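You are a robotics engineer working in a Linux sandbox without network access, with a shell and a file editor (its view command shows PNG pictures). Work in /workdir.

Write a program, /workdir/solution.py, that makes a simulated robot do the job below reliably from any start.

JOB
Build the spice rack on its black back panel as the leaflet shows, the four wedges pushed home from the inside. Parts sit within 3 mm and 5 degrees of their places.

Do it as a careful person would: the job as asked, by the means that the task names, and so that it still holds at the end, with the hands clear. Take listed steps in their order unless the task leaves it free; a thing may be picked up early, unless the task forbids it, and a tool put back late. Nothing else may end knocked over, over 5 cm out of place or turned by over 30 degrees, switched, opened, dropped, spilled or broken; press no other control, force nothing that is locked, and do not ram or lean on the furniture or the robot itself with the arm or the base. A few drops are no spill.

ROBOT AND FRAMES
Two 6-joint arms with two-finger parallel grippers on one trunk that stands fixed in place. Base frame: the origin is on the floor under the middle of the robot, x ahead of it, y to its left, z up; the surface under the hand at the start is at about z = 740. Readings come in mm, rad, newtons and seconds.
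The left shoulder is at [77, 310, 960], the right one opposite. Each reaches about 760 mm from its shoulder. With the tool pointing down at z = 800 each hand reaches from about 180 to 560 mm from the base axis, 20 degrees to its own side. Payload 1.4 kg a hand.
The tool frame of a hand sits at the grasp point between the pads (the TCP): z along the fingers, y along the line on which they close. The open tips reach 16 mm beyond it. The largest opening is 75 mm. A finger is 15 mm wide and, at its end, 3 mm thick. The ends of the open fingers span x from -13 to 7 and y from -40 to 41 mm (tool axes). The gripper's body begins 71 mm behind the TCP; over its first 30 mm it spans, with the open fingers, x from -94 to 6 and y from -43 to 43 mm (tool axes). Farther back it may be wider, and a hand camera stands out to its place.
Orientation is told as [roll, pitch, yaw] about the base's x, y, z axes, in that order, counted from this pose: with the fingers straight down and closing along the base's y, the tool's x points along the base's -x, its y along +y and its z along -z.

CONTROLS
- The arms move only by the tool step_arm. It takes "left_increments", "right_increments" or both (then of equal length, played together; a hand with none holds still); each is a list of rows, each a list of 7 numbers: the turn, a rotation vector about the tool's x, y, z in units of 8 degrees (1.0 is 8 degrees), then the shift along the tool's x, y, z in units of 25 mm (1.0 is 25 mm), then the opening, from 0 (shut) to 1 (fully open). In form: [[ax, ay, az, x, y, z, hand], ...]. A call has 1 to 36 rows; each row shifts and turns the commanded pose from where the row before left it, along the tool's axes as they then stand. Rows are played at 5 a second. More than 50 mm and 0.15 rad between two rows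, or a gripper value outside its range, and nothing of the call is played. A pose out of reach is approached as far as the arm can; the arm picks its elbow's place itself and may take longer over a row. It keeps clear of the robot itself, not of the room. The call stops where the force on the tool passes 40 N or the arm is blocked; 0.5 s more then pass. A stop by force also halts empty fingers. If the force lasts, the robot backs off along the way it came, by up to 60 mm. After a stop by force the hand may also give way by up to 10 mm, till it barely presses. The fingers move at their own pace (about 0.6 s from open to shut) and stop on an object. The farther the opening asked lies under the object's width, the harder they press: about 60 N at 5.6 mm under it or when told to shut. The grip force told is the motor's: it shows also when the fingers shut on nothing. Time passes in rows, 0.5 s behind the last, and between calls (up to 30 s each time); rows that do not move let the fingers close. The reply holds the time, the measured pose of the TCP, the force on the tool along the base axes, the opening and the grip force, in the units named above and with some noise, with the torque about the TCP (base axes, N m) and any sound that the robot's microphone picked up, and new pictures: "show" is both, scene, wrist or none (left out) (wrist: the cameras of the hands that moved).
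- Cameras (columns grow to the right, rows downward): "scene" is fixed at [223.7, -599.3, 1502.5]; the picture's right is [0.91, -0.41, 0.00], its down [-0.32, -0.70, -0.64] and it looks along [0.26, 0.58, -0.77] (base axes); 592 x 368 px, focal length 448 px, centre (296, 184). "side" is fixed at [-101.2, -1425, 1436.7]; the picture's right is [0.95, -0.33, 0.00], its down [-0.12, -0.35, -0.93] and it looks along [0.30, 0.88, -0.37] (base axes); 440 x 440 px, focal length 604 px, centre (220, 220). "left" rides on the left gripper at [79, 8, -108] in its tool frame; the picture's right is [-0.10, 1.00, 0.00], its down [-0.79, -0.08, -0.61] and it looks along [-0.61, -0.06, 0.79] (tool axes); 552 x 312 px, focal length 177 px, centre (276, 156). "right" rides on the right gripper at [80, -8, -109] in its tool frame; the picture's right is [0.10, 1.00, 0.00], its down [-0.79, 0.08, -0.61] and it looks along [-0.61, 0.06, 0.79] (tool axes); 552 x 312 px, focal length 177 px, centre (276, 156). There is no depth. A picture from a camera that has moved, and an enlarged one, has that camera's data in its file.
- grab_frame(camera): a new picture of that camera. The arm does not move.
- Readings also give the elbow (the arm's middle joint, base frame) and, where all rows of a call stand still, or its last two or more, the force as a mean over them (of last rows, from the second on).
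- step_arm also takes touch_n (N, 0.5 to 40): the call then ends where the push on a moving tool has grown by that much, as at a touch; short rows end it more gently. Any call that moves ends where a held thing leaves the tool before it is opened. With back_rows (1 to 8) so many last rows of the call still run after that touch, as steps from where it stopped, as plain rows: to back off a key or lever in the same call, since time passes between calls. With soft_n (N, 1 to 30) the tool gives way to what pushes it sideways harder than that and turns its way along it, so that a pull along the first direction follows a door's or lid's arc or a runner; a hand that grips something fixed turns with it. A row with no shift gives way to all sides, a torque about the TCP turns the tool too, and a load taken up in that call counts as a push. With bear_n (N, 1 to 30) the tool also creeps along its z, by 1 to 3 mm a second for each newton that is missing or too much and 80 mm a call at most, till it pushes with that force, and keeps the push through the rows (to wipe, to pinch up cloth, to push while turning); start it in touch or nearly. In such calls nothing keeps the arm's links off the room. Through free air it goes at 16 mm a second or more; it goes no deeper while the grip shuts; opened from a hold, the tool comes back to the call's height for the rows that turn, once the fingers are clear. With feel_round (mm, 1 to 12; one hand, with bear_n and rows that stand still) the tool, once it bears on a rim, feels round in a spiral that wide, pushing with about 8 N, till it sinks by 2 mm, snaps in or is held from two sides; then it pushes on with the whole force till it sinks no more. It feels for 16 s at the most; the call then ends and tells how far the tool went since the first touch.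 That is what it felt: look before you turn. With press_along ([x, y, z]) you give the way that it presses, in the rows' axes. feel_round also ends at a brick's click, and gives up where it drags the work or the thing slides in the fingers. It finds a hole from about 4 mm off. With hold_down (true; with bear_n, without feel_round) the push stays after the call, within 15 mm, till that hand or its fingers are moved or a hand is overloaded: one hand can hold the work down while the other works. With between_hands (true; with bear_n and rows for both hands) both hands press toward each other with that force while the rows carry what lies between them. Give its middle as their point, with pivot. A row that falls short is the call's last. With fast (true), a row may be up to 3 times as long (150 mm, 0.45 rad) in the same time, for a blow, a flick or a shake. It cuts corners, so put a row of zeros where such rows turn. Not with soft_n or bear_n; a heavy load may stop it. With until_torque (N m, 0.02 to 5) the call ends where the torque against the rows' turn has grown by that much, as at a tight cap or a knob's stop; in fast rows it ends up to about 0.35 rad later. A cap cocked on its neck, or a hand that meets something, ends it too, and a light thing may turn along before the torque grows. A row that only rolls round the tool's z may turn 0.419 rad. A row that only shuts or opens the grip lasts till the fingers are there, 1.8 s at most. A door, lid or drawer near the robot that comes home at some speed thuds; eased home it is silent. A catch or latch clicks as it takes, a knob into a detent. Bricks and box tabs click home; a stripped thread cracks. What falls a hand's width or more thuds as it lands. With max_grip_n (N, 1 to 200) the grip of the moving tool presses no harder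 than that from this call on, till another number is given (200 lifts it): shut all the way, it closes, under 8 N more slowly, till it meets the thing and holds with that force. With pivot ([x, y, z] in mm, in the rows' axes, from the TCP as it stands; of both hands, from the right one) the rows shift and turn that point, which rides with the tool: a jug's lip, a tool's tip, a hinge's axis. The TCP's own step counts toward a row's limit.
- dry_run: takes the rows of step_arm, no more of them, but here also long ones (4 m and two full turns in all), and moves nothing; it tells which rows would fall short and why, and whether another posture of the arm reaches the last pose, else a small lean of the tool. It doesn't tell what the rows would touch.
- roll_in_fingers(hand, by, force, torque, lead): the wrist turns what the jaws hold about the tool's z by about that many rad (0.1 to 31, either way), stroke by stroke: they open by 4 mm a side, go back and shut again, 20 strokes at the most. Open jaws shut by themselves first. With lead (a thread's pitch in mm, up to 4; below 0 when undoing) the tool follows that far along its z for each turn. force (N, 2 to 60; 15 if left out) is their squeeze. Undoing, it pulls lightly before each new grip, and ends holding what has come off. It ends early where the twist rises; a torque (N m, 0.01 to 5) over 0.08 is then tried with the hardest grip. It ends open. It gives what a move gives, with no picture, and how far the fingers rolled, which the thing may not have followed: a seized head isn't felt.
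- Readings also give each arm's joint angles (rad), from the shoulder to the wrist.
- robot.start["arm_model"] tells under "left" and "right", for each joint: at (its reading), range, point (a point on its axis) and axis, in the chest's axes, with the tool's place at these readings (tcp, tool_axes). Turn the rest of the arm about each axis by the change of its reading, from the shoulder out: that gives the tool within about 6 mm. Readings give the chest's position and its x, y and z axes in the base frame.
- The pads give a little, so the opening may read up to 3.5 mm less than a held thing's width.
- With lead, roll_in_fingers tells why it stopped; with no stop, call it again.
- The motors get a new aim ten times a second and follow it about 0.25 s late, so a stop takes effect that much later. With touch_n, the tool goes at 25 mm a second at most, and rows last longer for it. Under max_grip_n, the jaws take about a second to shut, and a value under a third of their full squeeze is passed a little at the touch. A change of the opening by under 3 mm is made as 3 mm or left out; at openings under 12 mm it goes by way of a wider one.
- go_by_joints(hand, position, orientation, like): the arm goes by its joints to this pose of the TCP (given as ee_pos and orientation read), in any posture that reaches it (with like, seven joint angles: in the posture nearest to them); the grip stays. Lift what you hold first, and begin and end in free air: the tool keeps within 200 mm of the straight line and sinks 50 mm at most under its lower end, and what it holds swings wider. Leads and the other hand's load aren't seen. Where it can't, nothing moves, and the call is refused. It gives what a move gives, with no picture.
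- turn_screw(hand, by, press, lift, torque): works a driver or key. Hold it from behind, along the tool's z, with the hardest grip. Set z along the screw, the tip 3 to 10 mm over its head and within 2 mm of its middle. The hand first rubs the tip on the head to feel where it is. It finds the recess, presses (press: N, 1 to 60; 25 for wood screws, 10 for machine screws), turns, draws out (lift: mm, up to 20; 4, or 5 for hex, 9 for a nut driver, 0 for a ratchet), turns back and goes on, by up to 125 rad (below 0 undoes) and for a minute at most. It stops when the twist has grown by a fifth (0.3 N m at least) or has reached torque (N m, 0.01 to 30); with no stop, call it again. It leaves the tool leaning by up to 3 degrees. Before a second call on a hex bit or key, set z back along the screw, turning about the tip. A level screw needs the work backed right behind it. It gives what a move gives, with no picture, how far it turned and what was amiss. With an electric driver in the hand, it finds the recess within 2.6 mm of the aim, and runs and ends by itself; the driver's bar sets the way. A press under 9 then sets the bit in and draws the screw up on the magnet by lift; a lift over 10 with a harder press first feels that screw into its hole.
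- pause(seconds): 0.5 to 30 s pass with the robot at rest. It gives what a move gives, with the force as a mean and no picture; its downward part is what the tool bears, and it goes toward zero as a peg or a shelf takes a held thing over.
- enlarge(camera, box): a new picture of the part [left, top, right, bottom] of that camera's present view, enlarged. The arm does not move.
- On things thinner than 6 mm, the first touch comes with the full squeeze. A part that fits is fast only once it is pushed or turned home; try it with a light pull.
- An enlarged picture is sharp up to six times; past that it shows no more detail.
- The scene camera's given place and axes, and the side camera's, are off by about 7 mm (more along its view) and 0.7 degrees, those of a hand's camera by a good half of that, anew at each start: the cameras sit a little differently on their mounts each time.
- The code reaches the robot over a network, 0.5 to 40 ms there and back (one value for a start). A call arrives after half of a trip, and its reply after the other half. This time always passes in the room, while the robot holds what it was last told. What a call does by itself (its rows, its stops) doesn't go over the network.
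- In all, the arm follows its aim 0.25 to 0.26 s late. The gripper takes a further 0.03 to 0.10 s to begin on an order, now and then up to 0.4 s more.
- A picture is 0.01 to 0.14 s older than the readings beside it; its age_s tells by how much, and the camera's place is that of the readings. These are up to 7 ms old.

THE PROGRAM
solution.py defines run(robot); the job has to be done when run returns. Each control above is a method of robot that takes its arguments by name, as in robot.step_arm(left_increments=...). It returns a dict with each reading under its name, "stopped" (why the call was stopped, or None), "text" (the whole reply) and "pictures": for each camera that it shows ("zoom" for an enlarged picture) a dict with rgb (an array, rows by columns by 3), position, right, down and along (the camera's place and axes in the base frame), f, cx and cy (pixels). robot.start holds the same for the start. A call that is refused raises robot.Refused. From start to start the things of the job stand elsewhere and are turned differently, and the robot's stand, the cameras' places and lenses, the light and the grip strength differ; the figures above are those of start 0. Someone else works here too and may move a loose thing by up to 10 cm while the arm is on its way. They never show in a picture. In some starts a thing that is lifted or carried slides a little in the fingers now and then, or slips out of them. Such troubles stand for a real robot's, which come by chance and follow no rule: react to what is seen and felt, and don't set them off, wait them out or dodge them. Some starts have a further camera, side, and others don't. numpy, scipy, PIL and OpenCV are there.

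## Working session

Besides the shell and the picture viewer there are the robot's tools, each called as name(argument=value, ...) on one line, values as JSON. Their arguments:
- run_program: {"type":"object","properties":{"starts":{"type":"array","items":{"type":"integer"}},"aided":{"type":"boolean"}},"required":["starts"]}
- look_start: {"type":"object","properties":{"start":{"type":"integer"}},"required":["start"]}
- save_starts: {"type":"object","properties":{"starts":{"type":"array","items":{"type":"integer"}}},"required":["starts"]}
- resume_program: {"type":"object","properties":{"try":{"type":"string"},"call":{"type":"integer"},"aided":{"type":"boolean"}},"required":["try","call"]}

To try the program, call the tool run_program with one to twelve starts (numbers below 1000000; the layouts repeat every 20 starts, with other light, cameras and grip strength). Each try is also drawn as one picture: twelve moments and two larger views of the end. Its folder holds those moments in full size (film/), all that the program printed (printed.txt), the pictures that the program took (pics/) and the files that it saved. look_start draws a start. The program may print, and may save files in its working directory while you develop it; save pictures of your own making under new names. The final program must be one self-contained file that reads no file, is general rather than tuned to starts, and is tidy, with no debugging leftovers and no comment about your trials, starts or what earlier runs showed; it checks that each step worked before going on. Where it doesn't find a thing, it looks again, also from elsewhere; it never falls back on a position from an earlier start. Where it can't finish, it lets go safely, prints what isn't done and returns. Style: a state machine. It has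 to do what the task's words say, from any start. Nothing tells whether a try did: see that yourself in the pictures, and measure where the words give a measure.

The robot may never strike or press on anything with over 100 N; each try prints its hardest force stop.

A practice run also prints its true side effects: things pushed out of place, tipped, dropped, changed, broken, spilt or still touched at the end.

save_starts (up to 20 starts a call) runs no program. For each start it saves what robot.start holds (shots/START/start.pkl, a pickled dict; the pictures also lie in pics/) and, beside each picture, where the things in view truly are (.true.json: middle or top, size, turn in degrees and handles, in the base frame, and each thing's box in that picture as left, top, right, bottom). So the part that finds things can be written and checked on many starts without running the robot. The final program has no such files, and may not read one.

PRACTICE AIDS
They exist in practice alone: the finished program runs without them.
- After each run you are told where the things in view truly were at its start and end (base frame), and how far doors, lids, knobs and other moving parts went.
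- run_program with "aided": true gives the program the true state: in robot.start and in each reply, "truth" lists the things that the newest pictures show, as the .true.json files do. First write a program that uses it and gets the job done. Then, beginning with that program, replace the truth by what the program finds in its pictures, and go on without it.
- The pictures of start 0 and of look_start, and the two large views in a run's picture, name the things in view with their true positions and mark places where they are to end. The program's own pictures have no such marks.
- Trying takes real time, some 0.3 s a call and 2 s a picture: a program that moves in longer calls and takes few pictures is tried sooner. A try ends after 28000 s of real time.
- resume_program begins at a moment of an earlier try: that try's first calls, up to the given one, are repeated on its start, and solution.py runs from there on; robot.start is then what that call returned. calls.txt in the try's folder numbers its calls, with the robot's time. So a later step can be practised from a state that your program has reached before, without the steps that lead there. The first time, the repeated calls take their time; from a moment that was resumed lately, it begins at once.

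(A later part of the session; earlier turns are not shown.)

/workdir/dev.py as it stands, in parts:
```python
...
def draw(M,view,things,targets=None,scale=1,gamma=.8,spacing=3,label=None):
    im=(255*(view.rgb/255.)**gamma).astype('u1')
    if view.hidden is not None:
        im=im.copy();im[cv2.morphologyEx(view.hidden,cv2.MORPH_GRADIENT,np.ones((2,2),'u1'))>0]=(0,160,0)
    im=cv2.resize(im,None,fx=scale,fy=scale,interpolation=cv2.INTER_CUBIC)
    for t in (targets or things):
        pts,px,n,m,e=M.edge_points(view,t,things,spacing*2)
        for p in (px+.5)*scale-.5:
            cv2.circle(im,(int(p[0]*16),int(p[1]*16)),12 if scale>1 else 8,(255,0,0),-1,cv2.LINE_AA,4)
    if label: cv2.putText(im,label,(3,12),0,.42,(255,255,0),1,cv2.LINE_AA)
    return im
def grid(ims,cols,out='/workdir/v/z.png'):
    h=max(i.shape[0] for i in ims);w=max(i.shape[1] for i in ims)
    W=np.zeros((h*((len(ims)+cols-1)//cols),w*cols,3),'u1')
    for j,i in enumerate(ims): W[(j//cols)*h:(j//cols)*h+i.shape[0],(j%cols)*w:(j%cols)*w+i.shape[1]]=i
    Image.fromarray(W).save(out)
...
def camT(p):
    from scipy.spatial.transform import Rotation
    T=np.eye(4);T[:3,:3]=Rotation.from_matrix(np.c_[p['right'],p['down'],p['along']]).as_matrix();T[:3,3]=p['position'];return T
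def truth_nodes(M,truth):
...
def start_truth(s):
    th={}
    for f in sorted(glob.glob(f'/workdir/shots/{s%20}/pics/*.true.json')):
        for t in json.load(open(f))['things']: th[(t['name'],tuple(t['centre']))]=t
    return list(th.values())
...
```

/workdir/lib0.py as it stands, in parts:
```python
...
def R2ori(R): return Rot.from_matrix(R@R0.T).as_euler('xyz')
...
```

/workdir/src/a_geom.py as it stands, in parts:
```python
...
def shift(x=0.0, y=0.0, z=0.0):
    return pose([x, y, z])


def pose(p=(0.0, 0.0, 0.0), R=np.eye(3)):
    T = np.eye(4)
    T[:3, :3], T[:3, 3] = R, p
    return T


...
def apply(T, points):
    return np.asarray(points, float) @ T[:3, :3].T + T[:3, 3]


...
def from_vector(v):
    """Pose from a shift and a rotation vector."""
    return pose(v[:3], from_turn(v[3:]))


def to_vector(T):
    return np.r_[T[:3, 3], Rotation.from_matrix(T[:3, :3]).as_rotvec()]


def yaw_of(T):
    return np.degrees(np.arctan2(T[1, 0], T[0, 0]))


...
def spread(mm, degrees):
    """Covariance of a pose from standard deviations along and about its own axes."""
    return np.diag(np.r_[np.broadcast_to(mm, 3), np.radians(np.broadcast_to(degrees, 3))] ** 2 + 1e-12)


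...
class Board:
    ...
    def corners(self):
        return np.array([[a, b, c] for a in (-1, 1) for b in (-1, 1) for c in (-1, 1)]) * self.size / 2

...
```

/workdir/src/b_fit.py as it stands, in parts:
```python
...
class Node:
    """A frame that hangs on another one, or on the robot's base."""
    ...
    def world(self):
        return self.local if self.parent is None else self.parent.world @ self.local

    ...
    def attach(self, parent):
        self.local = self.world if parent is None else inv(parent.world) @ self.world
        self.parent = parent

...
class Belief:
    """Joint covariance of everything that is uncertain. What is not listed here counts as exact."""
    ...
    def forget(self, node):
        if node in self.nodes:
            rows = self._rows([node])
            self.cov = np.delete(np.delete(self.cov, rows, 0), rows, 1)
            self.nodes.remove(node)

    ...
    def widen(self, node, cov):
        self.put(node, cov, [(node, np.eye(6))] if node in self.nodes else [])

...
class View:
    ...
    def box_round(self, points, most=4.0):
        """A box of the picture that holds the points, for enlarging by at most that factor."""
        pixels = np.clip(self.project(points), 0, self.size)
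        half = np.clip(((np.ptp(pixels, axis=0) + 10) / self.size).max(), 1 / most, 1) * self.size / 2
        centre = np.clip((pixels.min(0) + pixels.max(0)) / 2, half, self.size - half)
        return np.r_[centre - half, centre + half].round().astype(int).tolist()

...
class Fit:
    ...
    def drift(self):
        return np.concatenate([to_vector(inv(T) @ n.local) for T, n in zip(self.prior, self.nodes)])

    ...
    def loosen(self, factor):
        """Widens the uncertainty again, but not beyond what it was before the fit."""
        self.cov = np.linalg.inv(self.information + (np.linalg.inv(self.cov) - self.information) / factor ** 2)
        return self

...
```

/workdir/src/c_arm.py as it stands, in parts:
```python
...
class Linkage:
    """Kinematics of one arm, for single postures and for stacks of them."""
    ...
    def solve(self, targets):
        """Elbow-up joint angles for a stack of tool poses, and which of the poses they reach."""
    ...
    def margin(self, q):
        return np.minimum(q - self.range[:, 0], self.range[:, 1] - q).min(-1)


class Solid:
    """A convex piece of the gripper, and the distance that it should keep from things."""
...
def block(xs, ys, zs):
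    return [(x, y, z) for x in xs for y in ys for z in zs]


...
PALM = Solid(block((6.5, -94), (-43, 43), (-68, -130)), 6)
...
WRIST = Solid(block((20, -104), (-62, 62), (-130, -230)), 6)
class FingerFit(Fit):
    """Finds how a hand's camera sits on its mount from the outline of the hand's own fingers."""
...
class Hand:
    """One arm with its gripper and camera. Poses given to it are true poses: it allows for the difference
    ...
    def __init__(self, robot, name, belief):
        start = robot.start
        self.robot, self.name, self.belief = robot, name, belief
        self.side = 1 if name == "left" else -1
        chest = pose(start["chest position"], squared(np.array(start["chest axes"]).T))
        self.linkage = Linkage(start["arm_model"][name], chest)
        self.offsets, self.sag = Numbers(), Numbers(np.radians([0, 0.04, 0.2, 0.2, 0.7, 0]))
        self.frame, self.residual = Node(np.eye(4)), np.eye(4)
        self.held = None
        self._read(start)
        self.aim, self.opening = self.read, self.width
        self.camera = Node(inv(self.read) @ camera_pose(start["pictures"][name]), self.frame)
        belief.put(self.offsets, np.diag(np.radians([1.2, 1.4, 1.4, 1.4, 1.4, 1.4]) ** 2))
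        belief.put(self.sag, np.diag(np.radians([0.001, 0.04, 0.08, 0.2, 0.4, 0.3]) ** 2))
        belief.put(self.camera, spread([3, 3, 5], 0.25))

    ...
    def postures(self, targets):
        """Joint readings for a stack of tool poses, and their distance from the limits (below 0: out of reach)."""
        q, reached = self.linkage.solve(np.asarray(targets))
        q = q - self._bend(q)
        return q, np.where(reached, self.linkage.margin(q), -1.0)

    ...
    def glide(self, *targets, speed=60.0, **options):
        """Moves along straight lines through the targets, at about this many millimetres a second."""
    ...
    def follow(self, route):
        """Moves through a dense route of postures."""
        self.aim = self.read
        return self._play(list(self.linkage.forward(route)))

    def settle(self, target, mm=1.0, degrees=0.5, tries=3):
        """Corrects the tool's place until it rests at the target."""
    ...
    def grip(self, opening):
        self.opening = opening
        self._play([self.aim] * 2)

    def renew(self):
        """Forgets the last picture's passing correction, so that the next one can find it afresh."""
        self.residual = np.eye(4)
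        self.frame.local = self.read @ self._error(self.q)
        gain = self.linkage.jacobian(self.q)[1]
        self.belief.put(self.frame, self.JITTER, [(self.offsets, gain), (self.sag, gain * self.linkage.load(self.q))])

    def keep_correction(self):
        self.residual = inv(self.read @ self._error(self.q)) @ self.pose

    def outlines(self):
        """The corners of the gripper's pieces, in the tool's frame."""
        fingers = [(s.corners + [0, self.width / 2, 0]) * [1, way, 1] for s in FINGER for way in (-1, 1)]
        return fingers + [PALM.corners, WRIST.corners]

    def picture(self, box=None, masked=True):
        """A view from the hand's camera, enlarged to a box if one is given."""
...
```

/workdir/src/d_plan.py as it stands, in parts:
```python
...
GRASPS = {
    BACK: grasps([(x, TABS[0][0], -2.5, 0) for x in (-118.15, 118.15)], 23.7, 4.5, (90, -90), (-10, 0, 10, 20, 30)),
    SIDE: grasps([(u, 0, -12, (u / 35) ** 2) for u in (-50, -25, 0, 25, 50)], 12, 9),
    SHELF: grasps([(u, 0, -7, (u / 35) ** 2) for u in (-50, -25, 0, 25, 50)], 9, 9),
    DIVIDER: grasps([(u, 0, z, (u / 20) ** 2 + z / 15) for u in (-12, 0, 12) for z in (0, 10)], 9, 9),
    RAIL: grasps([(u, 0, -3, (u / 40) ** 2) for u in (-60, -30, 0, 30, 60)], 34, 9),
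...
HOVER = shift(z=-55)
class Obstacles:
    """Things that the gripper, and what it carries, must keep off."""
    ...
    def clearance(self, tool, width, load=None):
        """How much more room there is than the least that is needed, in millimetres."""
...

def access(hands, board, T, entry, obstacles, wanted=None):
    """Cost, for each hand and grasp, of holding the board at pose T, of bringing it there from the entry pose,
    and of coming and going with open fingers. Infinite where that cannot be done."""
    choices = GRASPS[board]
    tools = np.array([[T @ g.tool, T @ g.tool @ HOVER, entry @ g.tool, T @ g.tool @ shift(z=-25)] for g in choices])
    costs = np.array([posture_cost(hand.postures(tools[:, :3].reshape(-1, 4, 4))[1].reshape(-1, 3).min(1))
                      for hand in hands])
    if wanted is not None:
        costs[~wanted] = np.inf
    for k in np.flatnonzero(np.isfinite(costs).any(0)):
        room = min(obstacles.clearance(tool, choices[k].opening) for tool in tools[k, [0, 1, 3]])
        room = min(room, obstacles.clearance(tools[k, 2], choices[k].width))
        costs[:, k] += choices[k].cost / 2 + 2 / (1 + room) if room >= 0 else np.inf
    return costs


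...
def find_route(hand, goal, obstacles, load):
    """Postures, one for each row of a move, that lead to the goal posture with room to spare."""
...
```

```bash
cd /workdir && python3 - <<'E'
s=open('src/d_plan.py').read()
s=s.replace('''        room = min(obstacles.clearance(tool, choices[k].opening) for tool in tools[k, [0, 1, 3]])
        room = min(room, obstacles.clearance(tools[k, 2], choices[k].width))
''','''        room = min([obstacles.clearance(tool, choices[k].width) for tool in tools[k, [0, 2]]]
                   + [with_board.clearance(tool, choices[k].opening) for tool in tools[k, [0, 1, 3]]])
''')
s=s.replace('''def access(hands, board, T, entry, obstacles, wanted=None):''','''def access(hands, board, T, entry, others, wanted=None):''')
s=s.replace('''    choices = GRASPS[board]
''','''    choices = GRASPS[board]
    obstacles, with_board = Obstacles(others), Obstacles(others + [Node(T, None, board)])
''')
open('src/d_plan.py','w').write(s)
E
cat > src/f_work.py <<'E'


# ---------------------------------------------------------------- looking, taking and putting down

class Setback(Exception):
    """A step did not work; the job has to look at how things stand now."""


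def on_bench(mm, degrees):
    return spread([mm, mm, 0.15], [0.1, 0.1, degrees])


class Workplace:
    """The two hands and what they know of the bench."""

    SEEN = 0.4

    def __init__(self, robot):
        self.robot, self.belief = robot, Belief()
        self.hands = [Hand(robot, name, self.belief) for name in ("left", "right")]
        self.things = []

    def add(self, board, T, cov=None, parent=None):
        thing = Node(T, parent, board)
        self.things.append(thing)
        if cov is not None:
            self.belief.put(thing, cov)
        return thing

    def standing(self, *but):
        """All things that no hand holds."""
        return [t for t in self.things if t not in but and t not in [hand.held for hand in self.hands]]

    # -- looking

    def find_mount(self, hand):
        hand.renew()
        view = hand.picture()
        view = hand.picture(view.box_round(apply(hand.pose, block((8, -10), (-48, 48), (16, -12))), 3), masked=False)
        fit = FingerFit(hand, view).step([view], 8, 30, 200).loosen(8).step([view], 8, 8)
        if fit.found[fit.fingers] > 0.5:
            self.belief.absorb(fit)
        else:
            fit.undo()
        self.belief.forget(fit.fingers)
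        return fit.found[fit.fingers] > 0.5

    def look(self, hand, targets, close_ups=()):
        """Fits the targets to the hand's picture and to close-ups of some points. Returns those that it saw."""
        hand.renew()
        views = [hand.picture()]
        targets = list(targets)
        while targets:
            fit = Fit(self.belief, targets, self.things, views)
            fit.step(views[:1], 8, 30, 120).loosen(8).step(views[:1], 6, 10)
            if len(views) == 1:
                views += [hand.picture(views[0].box_round(points())) for points in close_ups]
            fit.loosen(4).step(views, 8, 10).loosen(2).step(views, 8, 5)
            missing = [t for t in targets if fit.count[t] >= 8 and fit.found[t] < self.SEEN]
            if not missing:
                self.belief.absorb(fit)
                hand.keep_correction()
                return [t for t in targets if fit.count[t] >= 8]
            fit.undo()
            targets.remove(min(missing, key=fit.found.get))
        return []

    # -- moving

    def travel(self, hand, target):
        """Brings the tool to a pose, round the things on the bench."""
        load = hand.held and Solid(apply(hand.held.local, hand.held.board.corners()), 2)
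        goal = hand.postures([target])[0][0]
        hand.follow(find_route(hand, goal, Obstacles(self.standing()), load))
        hand.settle(target, 2.0, 0.8)

    def park(self, hand):
        self.travel(hand, shift(290, hand.side * 370, 990) @ rot("z", hand.side * 10) @ DOWN)
E
cat > devrun.py <<'E'
import sys,os,re,pickle,json,time
sys.path.insert(0,'/workdir')
from dev import *
import dev
M=load('abcdf' if not glob.glob('/workdir/src/g_*') else 'abcdefg' if glob.glob('/workdir/src/e_*') else 'abcdfg')
def start_no(): return int(re.search(r'start(\d+)',os.getcwd()).group(1))
class Counted:
    def __init__(s,robot,n=0): s._r=robot;s.n=n;s.start=robot.start;s.Refused=robot.Refused;s.last=robot.start
    def __getattr__(s,k):
        if k.startswith('__'): raise AttributeError(k)
        f=getattr(s._r,k)
        def g(**a):
            r=f(**a);s.n+=1;s.last=r;return r
        return g
BOARDS={k:v for k,v in M.__dict__.items() if isinstance(v,M.Board)}
def save(obj,robot,tag):
    class P(pickle.Pickler):
        def persistent_id(s,o):
            if o is robot: return 'robot'
            if isinstance(o,M.Board):
                for k,v in BOARDS.items():
                    if v is o: return k
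    with open(f'state_{robot.n}.pkl','wb') as f: P(f).dump(obj)
    print(f'[state {robot.n} {tag}]')
def restore(path,robot):
    class U(pickle.Unpickler):
        def persistent_load(s,k): return robot if k=='robot' else BOARDS[k]
    return U(open(path,'rb')).load()
def fmt(T):
    from scipy.spatial.transform import Rotation
    return '(%.1f %.1f %.1f | %.1f %.1f %.1f)'%(*T[:3,3],*Rotation.from_matrix(T[:3,:3]).as_euler('xyz',degrees=True))
def name(t): return next((k for k,v in BOARDS.items() if v is t.board),'?').lower()
LOOKS=[0];QUIET=[False]
def hook(robot):
    ab=M.Belief.absorb;st=M.Fit.step;un=M.Fit.undo
    def step(s,views,*a,**k):
        s.views=views;return st(s,views,*a,**k)
    def report(fit,tag):
        if isinstance(fit,M.FingerFit) or QUIET[0]: return
        LOOKS[0]+=1
        d=fit.drift().reshape(-1,6)
        big=' '.join('%s %.1f/%.1f'%(name(n) if n.board else 'f',np.linalg.norm(x[:3]),np.degrees(np.linalg.norm(x[3:]))) for n,x in zip(fit.nodes,d) if np.linalg.norm(x[:3])>.7 or np.linalg.norm(x[3:])>.01)
        print(f'  look{LOOKS[0]} c{robot.n} {tag}',' '.join('%s %.2f/%d'%(name(t),fit.found[t],fit.count[t]) for t in fit.targets if fit.count[t]),'| moved',big)
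        ims=[draw(M,v,fit.things,fit.targets) for v in fit.views]
        os.makedirs('L',exist_ok=True);grid(ims,2 if len(ims)>1 else 1,f'L/{LOOKS[0]}.png')
    def absorb(s,fit): report(fit,'');ab(s,fit)
    def undo(fit): report(fit,'UNDO');un(fit)
    M.Belief.absorb=absorb;M.Fit.step=step;M.Fit.undo=undo
def seed_truth(W,s,mm=3,deg=2):
    rng=np.random.default_rng(s)
    for n in truth_nodes(M,start_truth(s)):
        W.add(n.board,n.local@M.shift(*rng.normal(0,mm,2))@M.rot('z',rng.normal(0,deg)*(n.board in(M.WEDGE,M.RAIL,M.BACK))),M.on_bench(mm*1.5,deg*1.5))
E
cat > solution.py <<'E'
import sys;sys.path.insert(0,'/workdir')
from devrun import *
globals().update(M.__dict__)
def run(robot):
    robot=Counted(robot);hook(robot);s=start_no()
    W=Workplace(robot);seed_truth(W,s)
    back=[t for t in W.things if t.board is BACK][0]
    for h in W.hands:
        print(W.find_mount(h));W.park(h)
    for h in W.hands:
        for (x,y,z,yaw,tilt) in ((430,120,960,0,0),(420,20,900,-40,0),(470,60,900,-90,15),(500,200,910,20,20),(380,330,850,60,0)):
            W.travel(h,shift(x,y*h.side,z)@rot('z',yaw*h.side)@rot('y',-tilt)@DOWN)
            W.look(h,W.things)
            print(h.name,np.degrees(h.offsets.value),np.degrees(h.sag.value),fmt(h.residual))
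        W.park(h)
    for t in W.things: print(name(t),fmt(t.world))
    save(W,robot,'calibrated')
    c=access(W.hands,BACK,back.world,back.world,W.standing(back));print(c.min(1))
    i,k=np.unravel_index(c.argmin(),c.shape);h=W.hands[i];g=GRASPS[BACK][k]
    h.grip(g.opening)
    W.travel(h,back.world@g.tool@HOVER)
    W.look(h,[back],[lambda:apply(back.world@g.tool,block((-40,40),(-40,40),(10,)))])
    h.glide(back.world@g.tool@shift(z=-15));h.settle(back.world@g.tool@shift(z=-15))
    W.look(h,[back])
    h.glide(back.world@g.tool,speed=40);h.settle(back.world@g.tool)
    h.grip(0);print(h.width,h.force)
    D=inv(h.pose)@back.world
    h.glide(shift(-80,0,1)@back.world@rot('z',-90-yaw_of(back.world))@inv(D));print(h.force)
    h.grip(g.opening);back.local=h.pose@D;back.local=shift(*back.local[:2,3],746)@rot('z',yaw_of(back.local));W.belief.put(back,on_bench(4,3))
    h.glide(h.pose@HOVER);W.look(h,[back]);print(fmt(back.world))
E
```

```text
(no output)
```

run_program(starts=[0])

```text
start 0: the program crashed; ended at 0 s after 0 calls; force stops 0; side effects: none; picture: runs/010_start0/film.png
truly, at the start (base frame, mm): spice rack back middle [499.0, -40.0, 746.0], turned -95.0 degrees; birch side panel middle [500.0, 210.0, 795.0], turned 0.0 degrees; white shelf strip middle [500.0, -215.0, 776.0], turned 0.0 degrees; oak guard rail middle [328.0, 114.0, 744.0], turned 103.0 degrees; walnut wedge middle [645.0, 256.0, 751.0], turned 160.0 degrees; walnut wedge middle [620.0, 310.0, 751.0], turned -15.0 degrees; birch side panel middle [500.0, 155.0, 795.0], turned 0.0 degrees; white shelf strip middle [500.0, -270.0, 776.0], turned 0.0 degrees; oak guard rail middle [309.0, -202.0, 744.0], turned -82.0 degrees; walnut wedge middle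 [488.0, -335.0, 751.0], turned -18.0 degrees; walnut wedge middle [647.0, -79.0, 751.0], turned 67.0 degrees; black divider middle [500.0, 265.0, 776.0], turned 0.0 degrees; green rocker switch middle [360.0, 510.0, 760.0], turned -90.0 degrees; white rocker switch middle [440.0, 510.0, 760.0], turned -90.0 degrees; clear fuse cover middle [335.0, 630.0, 752.0], turned -90.0 degrees; yellow rocker switch middle [520.0, 510.0, 760.0], turned -90.0 degrees
truly, at the end (base frame, mm): spice rack back middle [499.0, -40.0, 746.0], turned -95.0 degrees; birch side panel middle [500.0, 210.0, 795.0], turned 0.0 degrees; white shelf strip middle [500.0, -215.0, 776.0], turned 0.0 degrees; oak guard rail middle [328.0, 114.0, 744.0], turned 103.0 degrees; walnut wedge middle [645.0, 256.0, 751.0], turned 160.0 degrees; walnut wedge middle [620.0, 310.0, 751.0], turned -15.0 degrees; birch side panel middle [500.0, 155.0, 795.0], turned 0.0 degrees; white shelf strip middle [500.0, -270.0, 776.0], turned 0.0 degrees; oak guard rail middle [309.0, -202.0, 744.0], turned -82.0 degrees; walnut wedge middle [488.0, -335.0, 751.0], turned -18.0 degrees; walnut wedge middle [647.0, -79.0, 751.0], turned 67.0 degrees; black divider middle [500.0, 265.0, 776.0], turned 0.0 degrees; green rocker switch middle [360.0, 510.0, 760.0], turned -90.0 degrees; white rocker switch middle [440.0, 510.0, 760.0], turned -90.0 degrees; clear fuse cover middle [335.0, 630.0, 752.0], turned -90.0 degrees; yellow rocker switch middle [520.0, 510.0, 760.0], turned -90.0 degrees
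Traceback (most recent call last):
  File "solution.py", line 6, in run
    W=Workplace(robot);seed_truth(W,s)
                       ~~~~~~~~~~^^^^^
  File "/workdir/devrun.py", line 51, in seed_truth
    for n in truth_nodes(M,start_truth(s)):
             ~~~~~~~~~~~^^^^^^^^^^^^^^^^^^
  File "/workdir/dev.py", line 36, in truth_nodes
    n=M.Node(M.shift(*c)@M.rot('z',t['yaw']),None,None,B[t['name']]);n.name=t['name'];out.append(n)
TypeError: Node.__init__() takes from 2 to 4 positional arguments but 5 were given
```

```bash
cd /workdir && sed -i "s/t\['yaw'\]),None,None,B/t['yaw']),None,B/" dev.py && sed -i 's/if view.hidden is not None:/if True:/' dev.py
```

```text
(no output)
```

run_program(starts=[0], aided=true)

```text
start 0: the program crashed; ended at 0 s after 1 calls; force stops 0; side effects: none; picture: runs/011_start0/film.png
truly, at the start (base frame, mm): spice rack back middle [499.0, -40.0, 746.0], turned -95.0 degrees; birch side panel middle [500.0, 210.0, 795.0], turned 0.0 degrees; white shelf strip middle [500.0, -215.0, 776.0], turned 0.0 degrees; oak guard rail middle [328.0, 114.0, 744.0], turned 103.0 degrees; walnut wedge middle [645.0, 256.0, 751.0], turned 160.0 degrees; walnut wedge middle [620.0, 310.0, 751.0], turned -15.0 degrees; birch side panel middle [500.0, 155.0, 795.0], turned 0.0 degrees; white shelf strip middle [500.0, -270.0, 776.0], turned 0.0 degrees; oak guard rail middle [309.0, -202.0, 744.0], turned -82.0 degrees; walnut wedge middle [488.0, -335.0, 751.0], turned -18.0 degrees; walnut wedge middle [647.0, -79.0, 751.0], turned 67.0 degrees; black divider middle [500.0, 265.0, 776.0], turned 0.0 degrees; green rocker switch middle [360.0, 510.0, 760.0], turned -90.0 degrees; white rocker switch middle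 [440.0, 510.0, 760.0], turned -90.0 degrees; clear fuse cover middle [335.0, 630.0, 752.0], turned -90.0 degrees; yellow rocker switch middle [520.0, 510.0, 760.0], turned -90.0 degrees
truly, at the end (base frame, mm): spice rack back middle [499.0, -40.0, 746.0], turned -95.0 degrees; birch side panel middle [500.0, 210.0, 795.0], turned 0.0 degrees; white shelf strip middle [500.0, -215.0, 776.0], turned 0.0 degrees; oak guard rail middle [328.0, 114.0, 744.0], turned 103.0 degrees; walnut wedge middle [645.0, 256.0, 751.0], turned 160.0 degrees; walnut wedge middle [620.0, 310.0, 751.0], turned -15.0 degrees; birch side panel middle [500.0, 155.0, 795.0], turned 0.0 degrees; white shelf strip middle [500.0, -270.0, 776.0], turned 0.0 degrees; oak guard rail middle [309.0, -202.0, 744.0], turned -82.0 degrees; walnut wedge middle [488.0, -335.0, 751.0], turned -18.0 degrees; walnut wedge middle [647.0, -79.0, 751.0], turned 67.0 degrees; black divider middle [500.0, 265.0, 776.0], turned 0.0 degrees; green rocker switch middle [360.0, 510.0, 760.0], turned -90.0 degrees; white rocker switch middle [440.0, 510.0, 760.0], turned -90.0 degrees; clear fuse cover middle [335.0, 630.0, 752.0], turned -90.0 degrees; yellow rocker switch middle [520.0, 510.0, 760.0], turned -90.0 degrees
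Traceback (most recent call last):
  File "solution.py", line 9, in run
    print(W.find_mount(h));W.park(h)
          ~~~~~~~~~~~~^^^
  File "/workdir/src/f_work.py", line 38, in find_mount
    view = hand.picture()
  File "/workdir/src/c_arm.py", line 257, in picture
    self._read(reply)
    ~~~~~~~~~~^^^^^^^
  File "/workdir/src/c_arm.py", line 167, in _read
    turn = Rotation.from_euler("xyz", reply[self.name + "_orientation"]).as_matrix()
                                      ~~~~~^^^^^^^^^^^^^^^^^^^^^^^^^^^^
KeyError: 'left_orientation'
```

run_program(starts=[0], aided=true)

```text
start 0: the program crashed; ended at 0 s after 3 calls; force stops 0; side effects: none; picture: runs/012_start0/film.png
truly, at the start (base frame, mm): spice rack back middle [499.0, -40.0, 746.0], turned -95.0 degrees; birch side panel middle [500.0, 210.0, 795.0], turned 0.0 degrees; white shelf strip middle [500.0, -215.0, 776.0], turned 0.0 degrees; oak guard rail middle [328.0, 114.0, 744.0], turned 103.0 degrees; walnut wedge middle [645.0, 256.0, 751.0], turned 160.0 degrees; walnut wedge middle [620.0, 310.0, 751.0], turned -15.0 degrees; birch side panel middle [500.0, 155.0, 795.0], turned 0.0 degrees; white shelf strip middle [500.0, -270.0, 776.0], turned 0.0 degrees; oak guard rail middle [309.0, -202.0, 744.0], turned -82.0 degrees; walnut wedge middle [488.0, -335.0, 751.0], turned -18.0 degrees; walnut wedge middle [647.0, -79.0, 751.0], turned 67.0 degrees; black divider middle [500.0, 265.0, 776.0], turned 0.0 degrees; green rocker switch middle [360.0, 510.0, 760.0], turned -90.0 degrees; white rocker switch middle [440.0, 510.0, 760.0], turned -90.0 degrees; clear fuse cover middle [335.0, 630.0, 752.0], turned -90.0 degrees; yellow rocker switch middle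 [520.0, 510.0, 760.0], turned -90.0 degrees
truly, at the end (base frame, mm): spice rack back middle [499.0, -40.0, 746.0], turned -95.0 degrees; birch side panel middle [500.0, 210.0, 795.0], turned 0.0 degrees; white shelf strip middle [500.0, -215.0, 776.0], turned 0.0 degrees; oak guard rail middle [328.0, 114.0, 744.0], turned 103.0 degrees; walnut wedge middle [645.0, 256.0, 751.0], turned 160.0 degrees; walnut wedge middle [620.0, 310.0, 751.0], turned -15.0 degrees; birch side panel middle [500.0, 155.0, 795.0], turned 0.0 degrees; white shelf strip middle [500.0, -270.0, 776.0], turned 0.0 degrees; oak guard rail middle [309.0, -202.0, 744.0], turned -82.0 degrees; walnut wedge middle [488.0, -335.0, 751.0], turned -18.0 degrees; walnut wedge middle [647.0, -79.0, 751.0], turned 67.0 degrees; black divider middle [500.0, 265.0, 776.0], turned 0.0 degrees; green rocker switch middle [360.0, 510.0, 760.0], turned -90.0 degrees; white rocker switch middle [440.0, 510.0, 760.0], turned -90.0 degrees; clear fuse cover middle [335.0, 630.0, 752.0], turned -90.0 degrees; yellow rocker switch middle [520.0, 510.0, 760.0], turned -90.0 degrees
True
Traceback (most recent call last):
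  File "solution.py", line 9, in run
    print(W.find_mount(h));W.park(h)
                           ~~~~~~^^^
  File "/workdir/src/f_work.py", line 76, in park
    self.travel(hand, shift(290, hand.side * 370, 990) @ rot("z", hand.side * 10) @ DOWN)
    ~~~~~~~~~~~^^^^^^^^^^^^^^^^^^^^^^^^^^^^^^^^^^^^^^^^^^^^^^^^^^^^^^^^^^^^^^^^^^^^^^^^^^
  File "/workdir/src/f_work.py", line 72, in travel
    hand.follow(find_route(hand, goal, Obstacles(self.standing()), load))
    ~~~~~~~~~~~^^^^^^^^^^^^^^^^^^^^^^^^^^^^^^^^^^^^^^^^^^^^^^^^^^^^^^^^^^
  File "/workdir/src/c_arm.py", line 224, in follow
    return self._play(list(self.linkage.forward(route)))
           ~~~~~~~~~~^^^^^^^^^^^^^^^^^^^^^^^^^^^^^^^^^^^
  File "/workdir/src/c_arm.py", line 204, in _play
    reply = self.robot.step_arm(**{self.name + "_increments": np.round(rows, 5).tolist()}, show="none", **options)
  File "/workdir/devrun.py", line 13, in g
    r=f(**a);s.n+=1;s.last=r;return r
Refused: 1.00133 is not a number from 0 to 1
```

```bash
cd /workdir && sed -i 's/self.aim, self.opening = self.read, self.width/self.aim, self.opening = self.read, min(self.width, self.FULL_OPENING)/' src/c_arm.py && cat > mock.py <<'E'
"""Kinematic stand-in for catching Python errors; pictures are blank."""
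from devrun import *
from lib0 import R2ori
class Mock:
    class Refused(Exception): pass
    def __init__(s,n):
        s.start=pickle.load(open(f'/workdir/shots/{n%20}/start.pkl','rb'));s.r=dict(s.start);s.L={};s.C={};s.mt={};s.t=0;s.widths=lambda h:0
        for h in('left','right'):
            s.L[h]=M.Linkage(s.start['arm_model'][h],M.shift(0,0,960));s.C[h]=s.L[h].tool.copy();s.mt[h]=M.inv(s.C[h])@camT(s.start['pictures'][h])
    def step_arm(s,show=None,left_increments=None,right_increments=None,**k):
        for h,rows in(('left',left_increments),('right',right_increments)):
            if not rows: continue
            assert len(rows)<=36
            for r in rows:
                r=np.array(r);assert 0<=r[6]<=1 and np.linalg.norm(r[3:6])<=2 and np.linalg.norm(r[:3])*np.radians(8)<=.15,r
                s.C[h]=s.C[h]@M.from_vector(np.r_[r[3:6]*25,np.radians(r[:3]*8)])
            q,ok=s.L[h].solve(s.C[h][None])
            if not ok[0] or s.L[h].margin(q[0])<-.1: print('MOCK out of reach',h,fmt(s.C[h]),q)
            s.t+=.2*len(rows)+.5
            s.r.update({h+'_ee_pos':list(s.C[h][:3,3]),h+'_orientation':list(R2ori(s.C[h][:3,:3])),h+'_joint angles':list(np.insert(q[0],2,0)),h+'_width':max(r[6]*75,s.widths(h)),'text':'','stopped':None,'time_s':s.t})
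        return dict(s.r)
    def pause(s,seconds): return dict(s.r)
    def grab_frame(s,camera):
        p=dict(s.start['pictures'][camera])
        if camera in s.C:
            T=s.C[camera]@s.mt[camera];p.update(position=T[:3,3],right=T[:3,0],down=T[:3,1],along=T[:3,2])
        return {'pictures':{camera:p}}
    def enlarge(s,camera,box): return {'pictures':{'zoom':s.grab_frame(camera)['pictures'][camera]}}
if __name__=='__main__':
    import runpy
    n=int(sys.argv[1]);os.makedirs(f'/tmp/m/start{n}',exist_ok=True);os.chdir(f'/tmp/m/start{n}')
    m=Mock(n)
    def look(W,hand,targets,close_ups=(),**k):
        v=hand.picture();[v.box_round(c()) for c in close_ups];return list(targets)
    M.Workplace.look=look;M.Workplace.find_mount=lambda W,h:True
    sys.modules['devrun']=sys.modules['devrun'];runpy.run_path('/workdir/solution.py')['run'](m)
E
time python3 mock.py 0 | tail -5
```

```text
[state 24 calibrated]
[0.66 0.63]
0.0 [-1.1 -0.1 -0.8]
[-1.1 -0.1 -0.8]
(418.6 -40.3 746.0 | 0.0 0.0 -90.0)
real	0m1.326s
user	0m1.426s
sys	0m0.087s
```

run_program(starts=[0], aided=true)

```text
start 0: the program ran to its end; ended at 70 s after 59 calls; force stops 0; side effects: none; picture: runs/013_start0/film.png
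truly, at the start (base frame, mm): spice rack back middle [499.0, -40.0, 746.0], turned -95.0 degrees; birch side panel middle [500.0, 210.0, 795.0], turned 0.0 degrees; white shelf strip middle [500.0, -215.0, 776.0], turned 0.0 degrees; oak guard rail middle [328.0, 114.0, 744.0], turned 103.0 degrees; walnut wedge middle [645.0, 256.0, 751.0], turned 160.0 degrees; walnut wedge middle [620.0, 310.0, 751.0], turned -15.0 degrees; birch side panel middle [500.0, 155.0, 795.0], turned 0.0 degrees; white shelf strip middle [500.0, -270.0, 776.0], turned 0.0 degrees; oak guard rail middle [309.0, -202.0, 744.0], turned -82.0 degrees; walnut wedge middle [488.0, -335.0, 751.0], turned -18.0 degrees; walnut wedge middle [647.0, -79.0, 751.0], turned 67.0 degrees; black divider middle [500.0, 265.0, 776.0], turned 0.0 degrees; green rocker switch middle [360.0, 510.0, 760.0], turned -90.0 degrees; white rocker switch middle [440.0, 510.0, 760.0], turned -90.0 degrees; clear fuse cover middle [335.0, 630.0, 752.0], turned -90.0 degrees; yellow rocker switch middle [520.0, 510.0, 760.0], turned -90.0 degrees
truly, at the end (base frame, mm): spice rack back middle [446.0, -44.0, 746.0], turned -94.0 degrees; birch side panel middle [500.0, 210.0, 795.0], turned 0.0 degrees; white shelf strip middle [500.0, -215.0, 776.0], turned 0.0 degrees; oak guard rail middle [317.0, 114.0, 744.0], turned 97.0 degrees; walnut wedge middle [645.0, 256.0, 751.0], turned 160.0 degrees; walnut wedge middle [620.0, 310.0, 751.0], turned -15.0 degrees; birch side panel middle [500.0, 155.0, 795.0], turned 0.0 degrees; white shelf strip middle [500.0, -270.0, 776.0], turned 0.0 degrees; oak guard rail middle [309.0, -202.0, 744.0], turned -82.0 degrees; walnut wedge middle [488.0, -335.0, 751.0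], turned -18.0 degrees; walnut wedge middle [647.0, -79.0, 751.0], turned 67.0 degrees; black divider middle [500.0, 265.0, 776.0], turned 0.0 degrees; green rocker switch middle [360.0, 510.0, 760.0], turned -90.0 degrees; white rocker switch middle [440.0, 510.0, 760.0], turned -90.0 degrees; yellow rocker switch middle [520.0, 510.0, 760.0], turned -90.0 degrees; clear fuse cover middle [335.0, 630.0, 752.0], turned -90.0 degrees
.04 0.17 0.21 0.7  0.  ] (-0.8 0.2 -0.4 | 0.1 0.2 -0.0)
  look14 c34  back 0.88/120 side 1.00/10 shelf 0.64/64 rail 0.79/57 wedge 1.00/2 side 0.71/45 shelf 0.79/24 wedge 0.88/17 | moved f 3.9/0.6
right [-1.05  0.44 -1.93  1.81 -0.58 -0.33] [0.   0.06 0.17 0.21 0.68 0.  ] (0.6 -1.5 -0.1 | 0.1 0.2 0.2)
  look15 c37 UNDO back 1.00/65 side 0.71/28 rail 0.81/32 side 0.70/40 rail 0.39/38 wedge 0.96/23 divider 1.00/10 | moved shelf 0.9/0.1 wedge 0.9/0.0 wedge 0.9/0.1 shelf 0.9/0.1 rail 1.5/0.4 wedge 1.0/0.1 wedge 1.1/0.4 divider 0.7/0.1 f 2.3/0.7
  look16 c37  back 1.00/65 side 0.70/27 rail 0.81/32 side 0.70/40 wedge 0.96/23 divider 1.00/10 | moved shelf 0.8/0.1 shelf 0.9/0.1 wedge 0.9/0.1 wedge 0.9/0.3 f 2.4/0.6
right [-0.93  0.38 -1.88  1.97 -0.4  -0.11] [0.   0.05 0.18 0.29 0.6  0.  ] (-0.3 0.8 -0.5 | -0.3 0.1 -0.0)
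  look17 c40  back 0.86/78 shelf 0.50/62 shelf 0.78/73 wedge 0.89/19 wedge 0.93/15 | moved shelf 0.9/0.2 wedge 0.7/0.2 wedge 0.8/0.2 shelf 1.1/0.2 rail 1.0/0.2 wedge 1.2/0.0 wedge 0.7/0.1 f 2.4/0.4
right [-0.88  0.57 -2.03  2.07 -0.49  0.09] [0.   0.05 0.18 0.25 0.87 0.  ] (0.2 1.3 0.4 | -0.2 0.2 -0.1)
  look18 c43 UNDO back 0.35/48 shelf 0.82/100 shelf 0.51/86 rail 0.43/47 wedge 0.88/8 | moved back 1.2/0.1 side 1.1/0.1 shelf 1.3/0.1 rail 0.9/0.1 wedge 1.1/0.1 wedge 1.1/0.0 side 1.1/0.0 shelf 1.4/0.0 rail 0.8/0.0 wedge 1.7/0.0 wedge 1.3/0.0 divider 1.1/0.1 f 2.3/0.5
  look19 c43  shelf 0.82/100 shelf 0.50/88 rail 0.43/47 wedge 0.88/8 | moved side 1.1/0.1 shelf 1.4/0.1 rail 1.0/0.1 wedge 1.1/0.1 wedge 1.1/0.0 side 1.1/0.1 shelf 1.5/0.1 rail 0.8/0.0 wedge 1.8/0.0 wedge 1.3/0.0 divider 1.1/0.1 f 2.2/0.5
right [-0.93  0.68 -1.69  2.15 -0.6   0.07] [0.   0.03 0.15 0.22 0.84 0.  ] (1.3 1.1 0.1 | 0.1 0.2 -0.1)
back (495.6 -43.2 746.0 | -0.1 0.0 -95.0)
side (497.1 207.5 795.0 | 0.1 0.0 -0.3)
shelf (495.6 -218.0 776.0 | -0.0 -0.0 -0.2)
rail (324.4 111.9 744.6 | 0.0 -0.0 102.4)
wedge (643.4 253.1 751.0 | -0.0 0.0 158.0)
wedge (618.2 306.5 751.0 | 0.0 0.0 -15.6)
side (497.1 152.6 794.9 | -0.1 -0.1 -0.3)
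shelf (495.5 -273.2 776.0 | -0.0 -0.0 -0.2)
rail (304.3 -205.9 744.5 | -0.0 0.0 -82.5)
wedge (483.1 -337.8 751.0 | -0.0 -0.0 -17.8)
wedge (642.8 -82.0 751.0 | -0.0 0.0 66.7)
divider (497.4 262.4 776.0 | 0.0 -0.0 -0.3)
[state 45 calibrated]
[0.65 0.62]
  look20 c50  back 0.67/252 | moved 
  look21 c52  back 0.83/159 | moved f 1.0/0.1
23.5 [3.  1.6 2.4]
[7.9 0.1 1.2]
  look22 c59  back 0.88/153 | moved back 15.8/3.3 f 2.2/0.3
(440.7 -42.6 746.0 | 0.0 0.0 -94.2)
```

View /workdir/runs/013_start0/film.png

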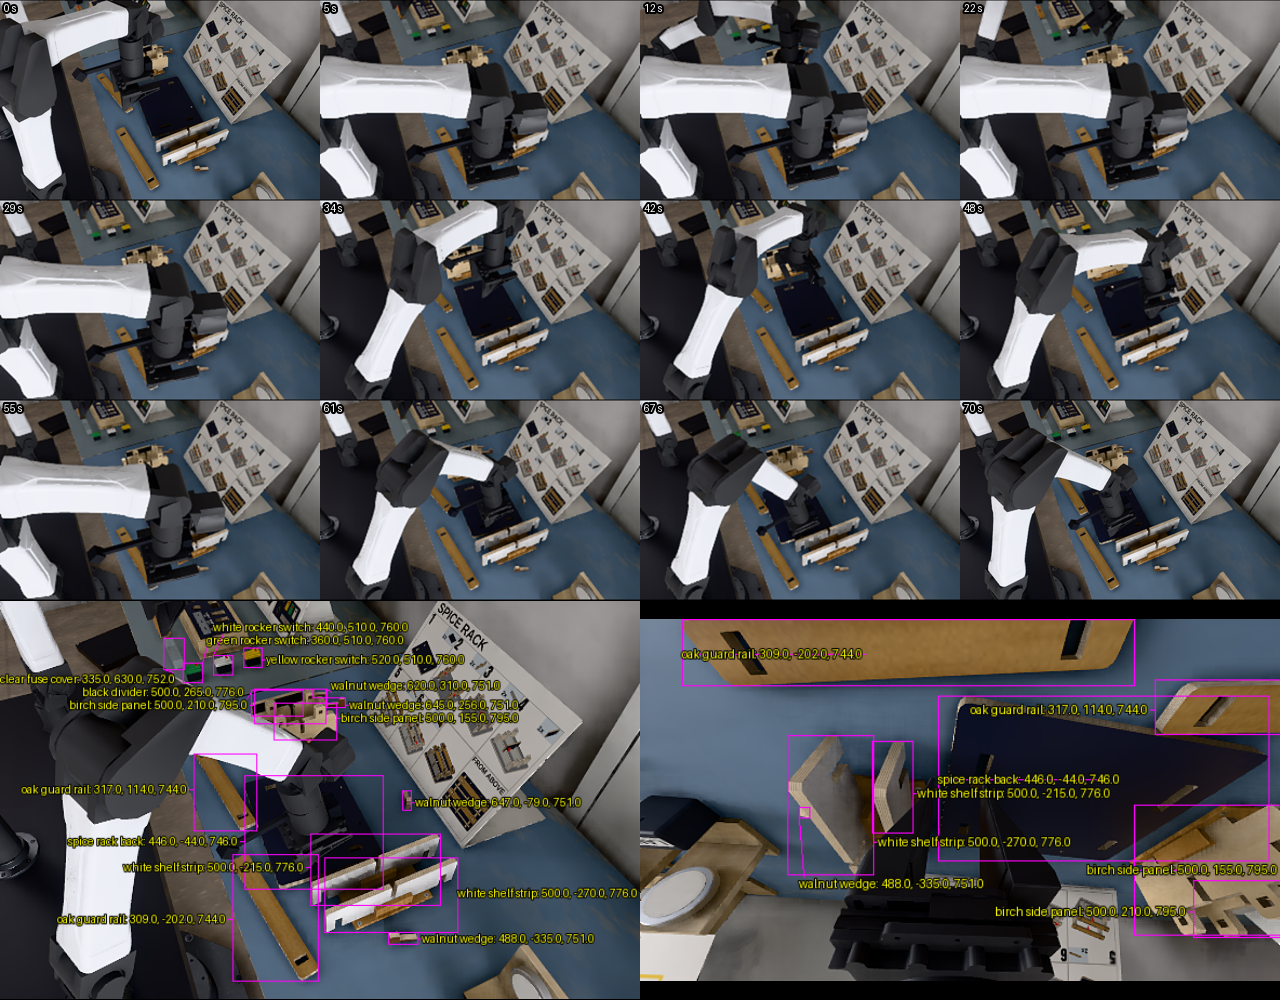

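```bash
cd /workdir && tail -12 runs/013_start0/calls.txt | cut -c1-250; python3 -c "
from dev import *
grid([np.array(Image.open(f'runs/013_start0/L/{k}.png'))[:312,:552] for k in (20,21,22)]+[np.array(Image.open(f'runs/013_start0/L/20.png'))[:312,552:]],2)"
```

```text
48 60.6 s step_arm
49 60.6 s grab_frame
50 60.7 s enlarge
51 62.3 s step_arm
52 62.3 s grab_frame
53 63.4 s step_arm
54 64.2 s step_arm
55 65.3 s step_arm
56 67.0 s step_arm
57 68.2 s step_arm
58 69.7 s step_arm
59 69.7 s grab_frame
```

View /workdir/v/z.png

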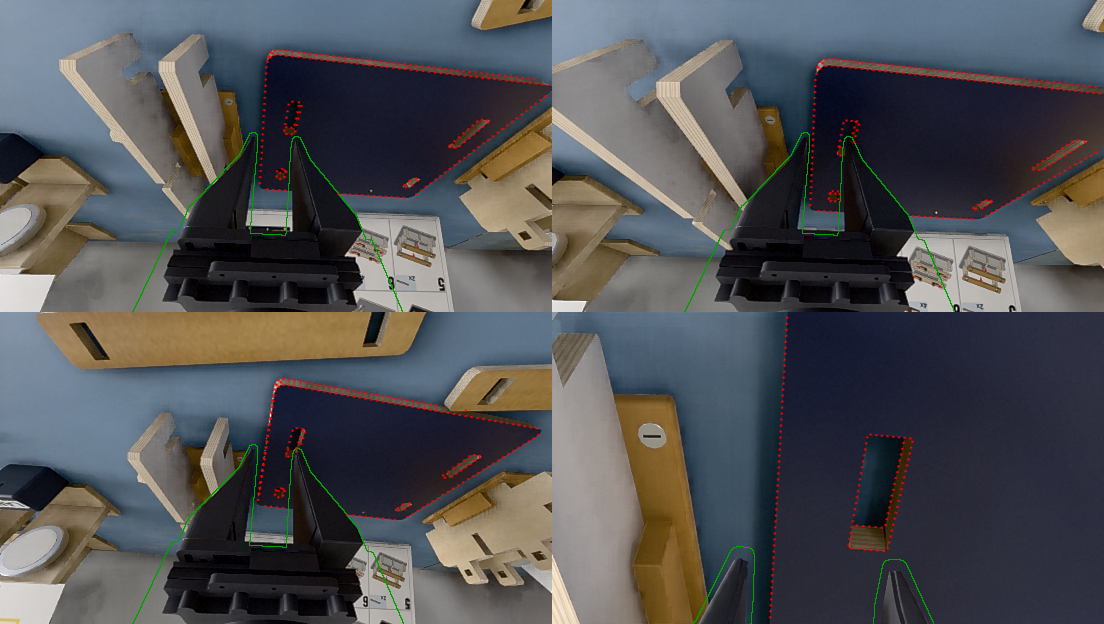

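```bash
cd /workdir
python3 - <<'E'
s=open('src/c_arm.py').read()
s=s.replace("return fingers + [PALM.corners, WRIST.corners]","return fingers + [PALM.corners]")
open('src/c_arm.py','w').write(s)
s=open('src/f_work.py').read()
s+='''
    # -- taking and letting go

    def take(self, hand, part, grasp):
        """Closes the hand on a part."""
        def round_the_tips():
            return apply(part.world @ grasp.tool, block((-30, 30), (-30, 30), (-10, 20)))

        hand.grip(grasp.opening)
        self.travel(hand, part.world @ grasp.tool @ HOVER)
        for height in (28, 0):
            self.belief.widen(part, on_bench(1.5, 1.5))
            if part not in self.look(hand, [part], [round_the_tips]):
                raise Setback("a part is not where it was")
            hand.glide(part.world @ grasp.tool @ shift(z=-height))
            hand.settle(part.world @ grasp.tool @ shift(z=-height))
        hand.grip(0)
        if not -4 < hand.width - grasp.width < 2:
            hand.grip(grasp.opening)
            hand.glide(hand.pose @ HOVER)
            raise Setback("the fingers missed a part")
        hand.held, hand.grasp = part, grasp
        part.attach(hand.frame)
        tool = inv(part.local)
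        twist = to_vector(inv(grasp.tool) @ tool) * [1, 0, 1, 0, 1, 0]
        part.local = inv(grasp.tool @ from_vector(twist))
        self.belief.put(part, self.play_in_fingers(part, 1.5, 1.5))

    @staticmethod
    def play_in_fingers(part, mm, degrees):
        """Covariance, in the part's frame, of a slide and a twist between the pads."""
        R, p = inv(part.local)[:3, :3], inv(part.local)[:3, 3]
        gain = np.block([[R, np.cross(np.eye(3), p) @ R], [np.zeros((3, 3)), R]])
        return gain @ spread([mm, 0.4, mm], [0.7, degrees, 0.7]) @ gain.T

    def carry(self, hand, *targets, **options):
        """Moves the held part along straight lines through poses."""
        return hand.glide(*[T @ inv(hand.held.local) for T in targets], **options)

    def let_go(self, hand):
        part = hand.held
        part.attach(None)
        hand.held = None
        hand.grip(hand.grasp.opening)
        hand.aim = hand.read
        hand.glide(hand.pose @ HOVER)
'''
open('src/f_work.py','w').write(s)
E
cat > solution.py <<'E'
import sys;sys.path.insert(0,'/workdir')
from devrun import *
globals().update(M.__dict__)
def run(robot):
    robot=Counted(robot,45);hook(robot);s=start_no()
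    W=restore('/workdir/runs/013_start0/state_45.pkl',robot)
    back=[t for t in W.things if t.board is BACK][0]
    side=min([t for t in W.things if t.board is SIDE],key=lambda t:t.world[1,3])
    G=lambda:back.world@shift(-100,0,43.5)@rot('z',90)
    c=access(W.hands,SIDE,side.world,shift(z=40)@side.world,W.standing(side))+access(W.hands,SIDE,G(),shift(z=30)@G(),W.standing(side))
    i,k=np.unravel_index(c.argmin(),c.shape);h=W.hands[i];g=GRASPS[SIDE][k];print(c.min(),fmt(g.tool))
    W.take(h,side,g);print(h.width,fmt(inv(side.local)))
    W.carry(h,shift(z=40)@side.world)
    W.travel(h,shift(z=30)@G()@inv(side.local))
    cu=[lambda:apply(G(),block((-70,75),(-15,15),(-37.5,))),lambda:apply(side.world,block((-95,20),(-10,10),(-20,30)))]
    W.look(h,[side,back],cu);print(fmt(inv(side.local)),'rel',fmt(inv(G())@side.world))
    foot=shift(z=-49)
    def at(x,y,z,lean=0,pitch=0,yaw=0): return G()@foot@shift(x,y,z+11.5)@rot('x',lean)@rot('y',pitch)@rot('z',yaw)@inv(foot)
    def rel(): return fmt(shift(z=-11.5)@inv(G()@foot)@side.world@foot)
    def go(*a,**k):
        W.carry(h,at(*a),speed=20,**k);print(a,rel(),h.force,h.width)
    go(0,-2.5,5,-4);h.settle(at(0,-2.5,5,-4)@inv(side.local),.6,.3);print(rel())
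    W.look(h,[side,back],cu);print(rel())
    go(0,-2.5,5,-4);h.settle(at(0,-2.5,5,-4)@inv(side.local),.6,.3);print(rel())
    save(W,robot,'over slot')
    go(0,-2.5,-1,-4);go(0,-2.5,-4,-4)
    for y in (-1,.5,2,3.5): go(0,y,-4,-4)
    go(0,1,-7,-2);go(0,0,-11,0);go(0,0,-14,0)
    W.belief.widen(back,on_bench(2,1));W.belief.widen(side,W.play_in_fingers(side,1,1))
    W.look(h,[side,back],cu);print(rel())
    W.let_go(h);W.belief.put(side,spread(2,1));W.look(h,[side,back],cu);print(rel())
E
sed -i 's/^    m=Mock(n)$/    m=Mock(n);m.widths=lambda h:11/' mock.py; python3 mock.py 0 | tail -2
```

```text
(0.1 -0.2 -14.1 | 0.0 0.0 0.0)
(0.1 -0.2 -14.1 | 0.0 0.0 0.0)
```

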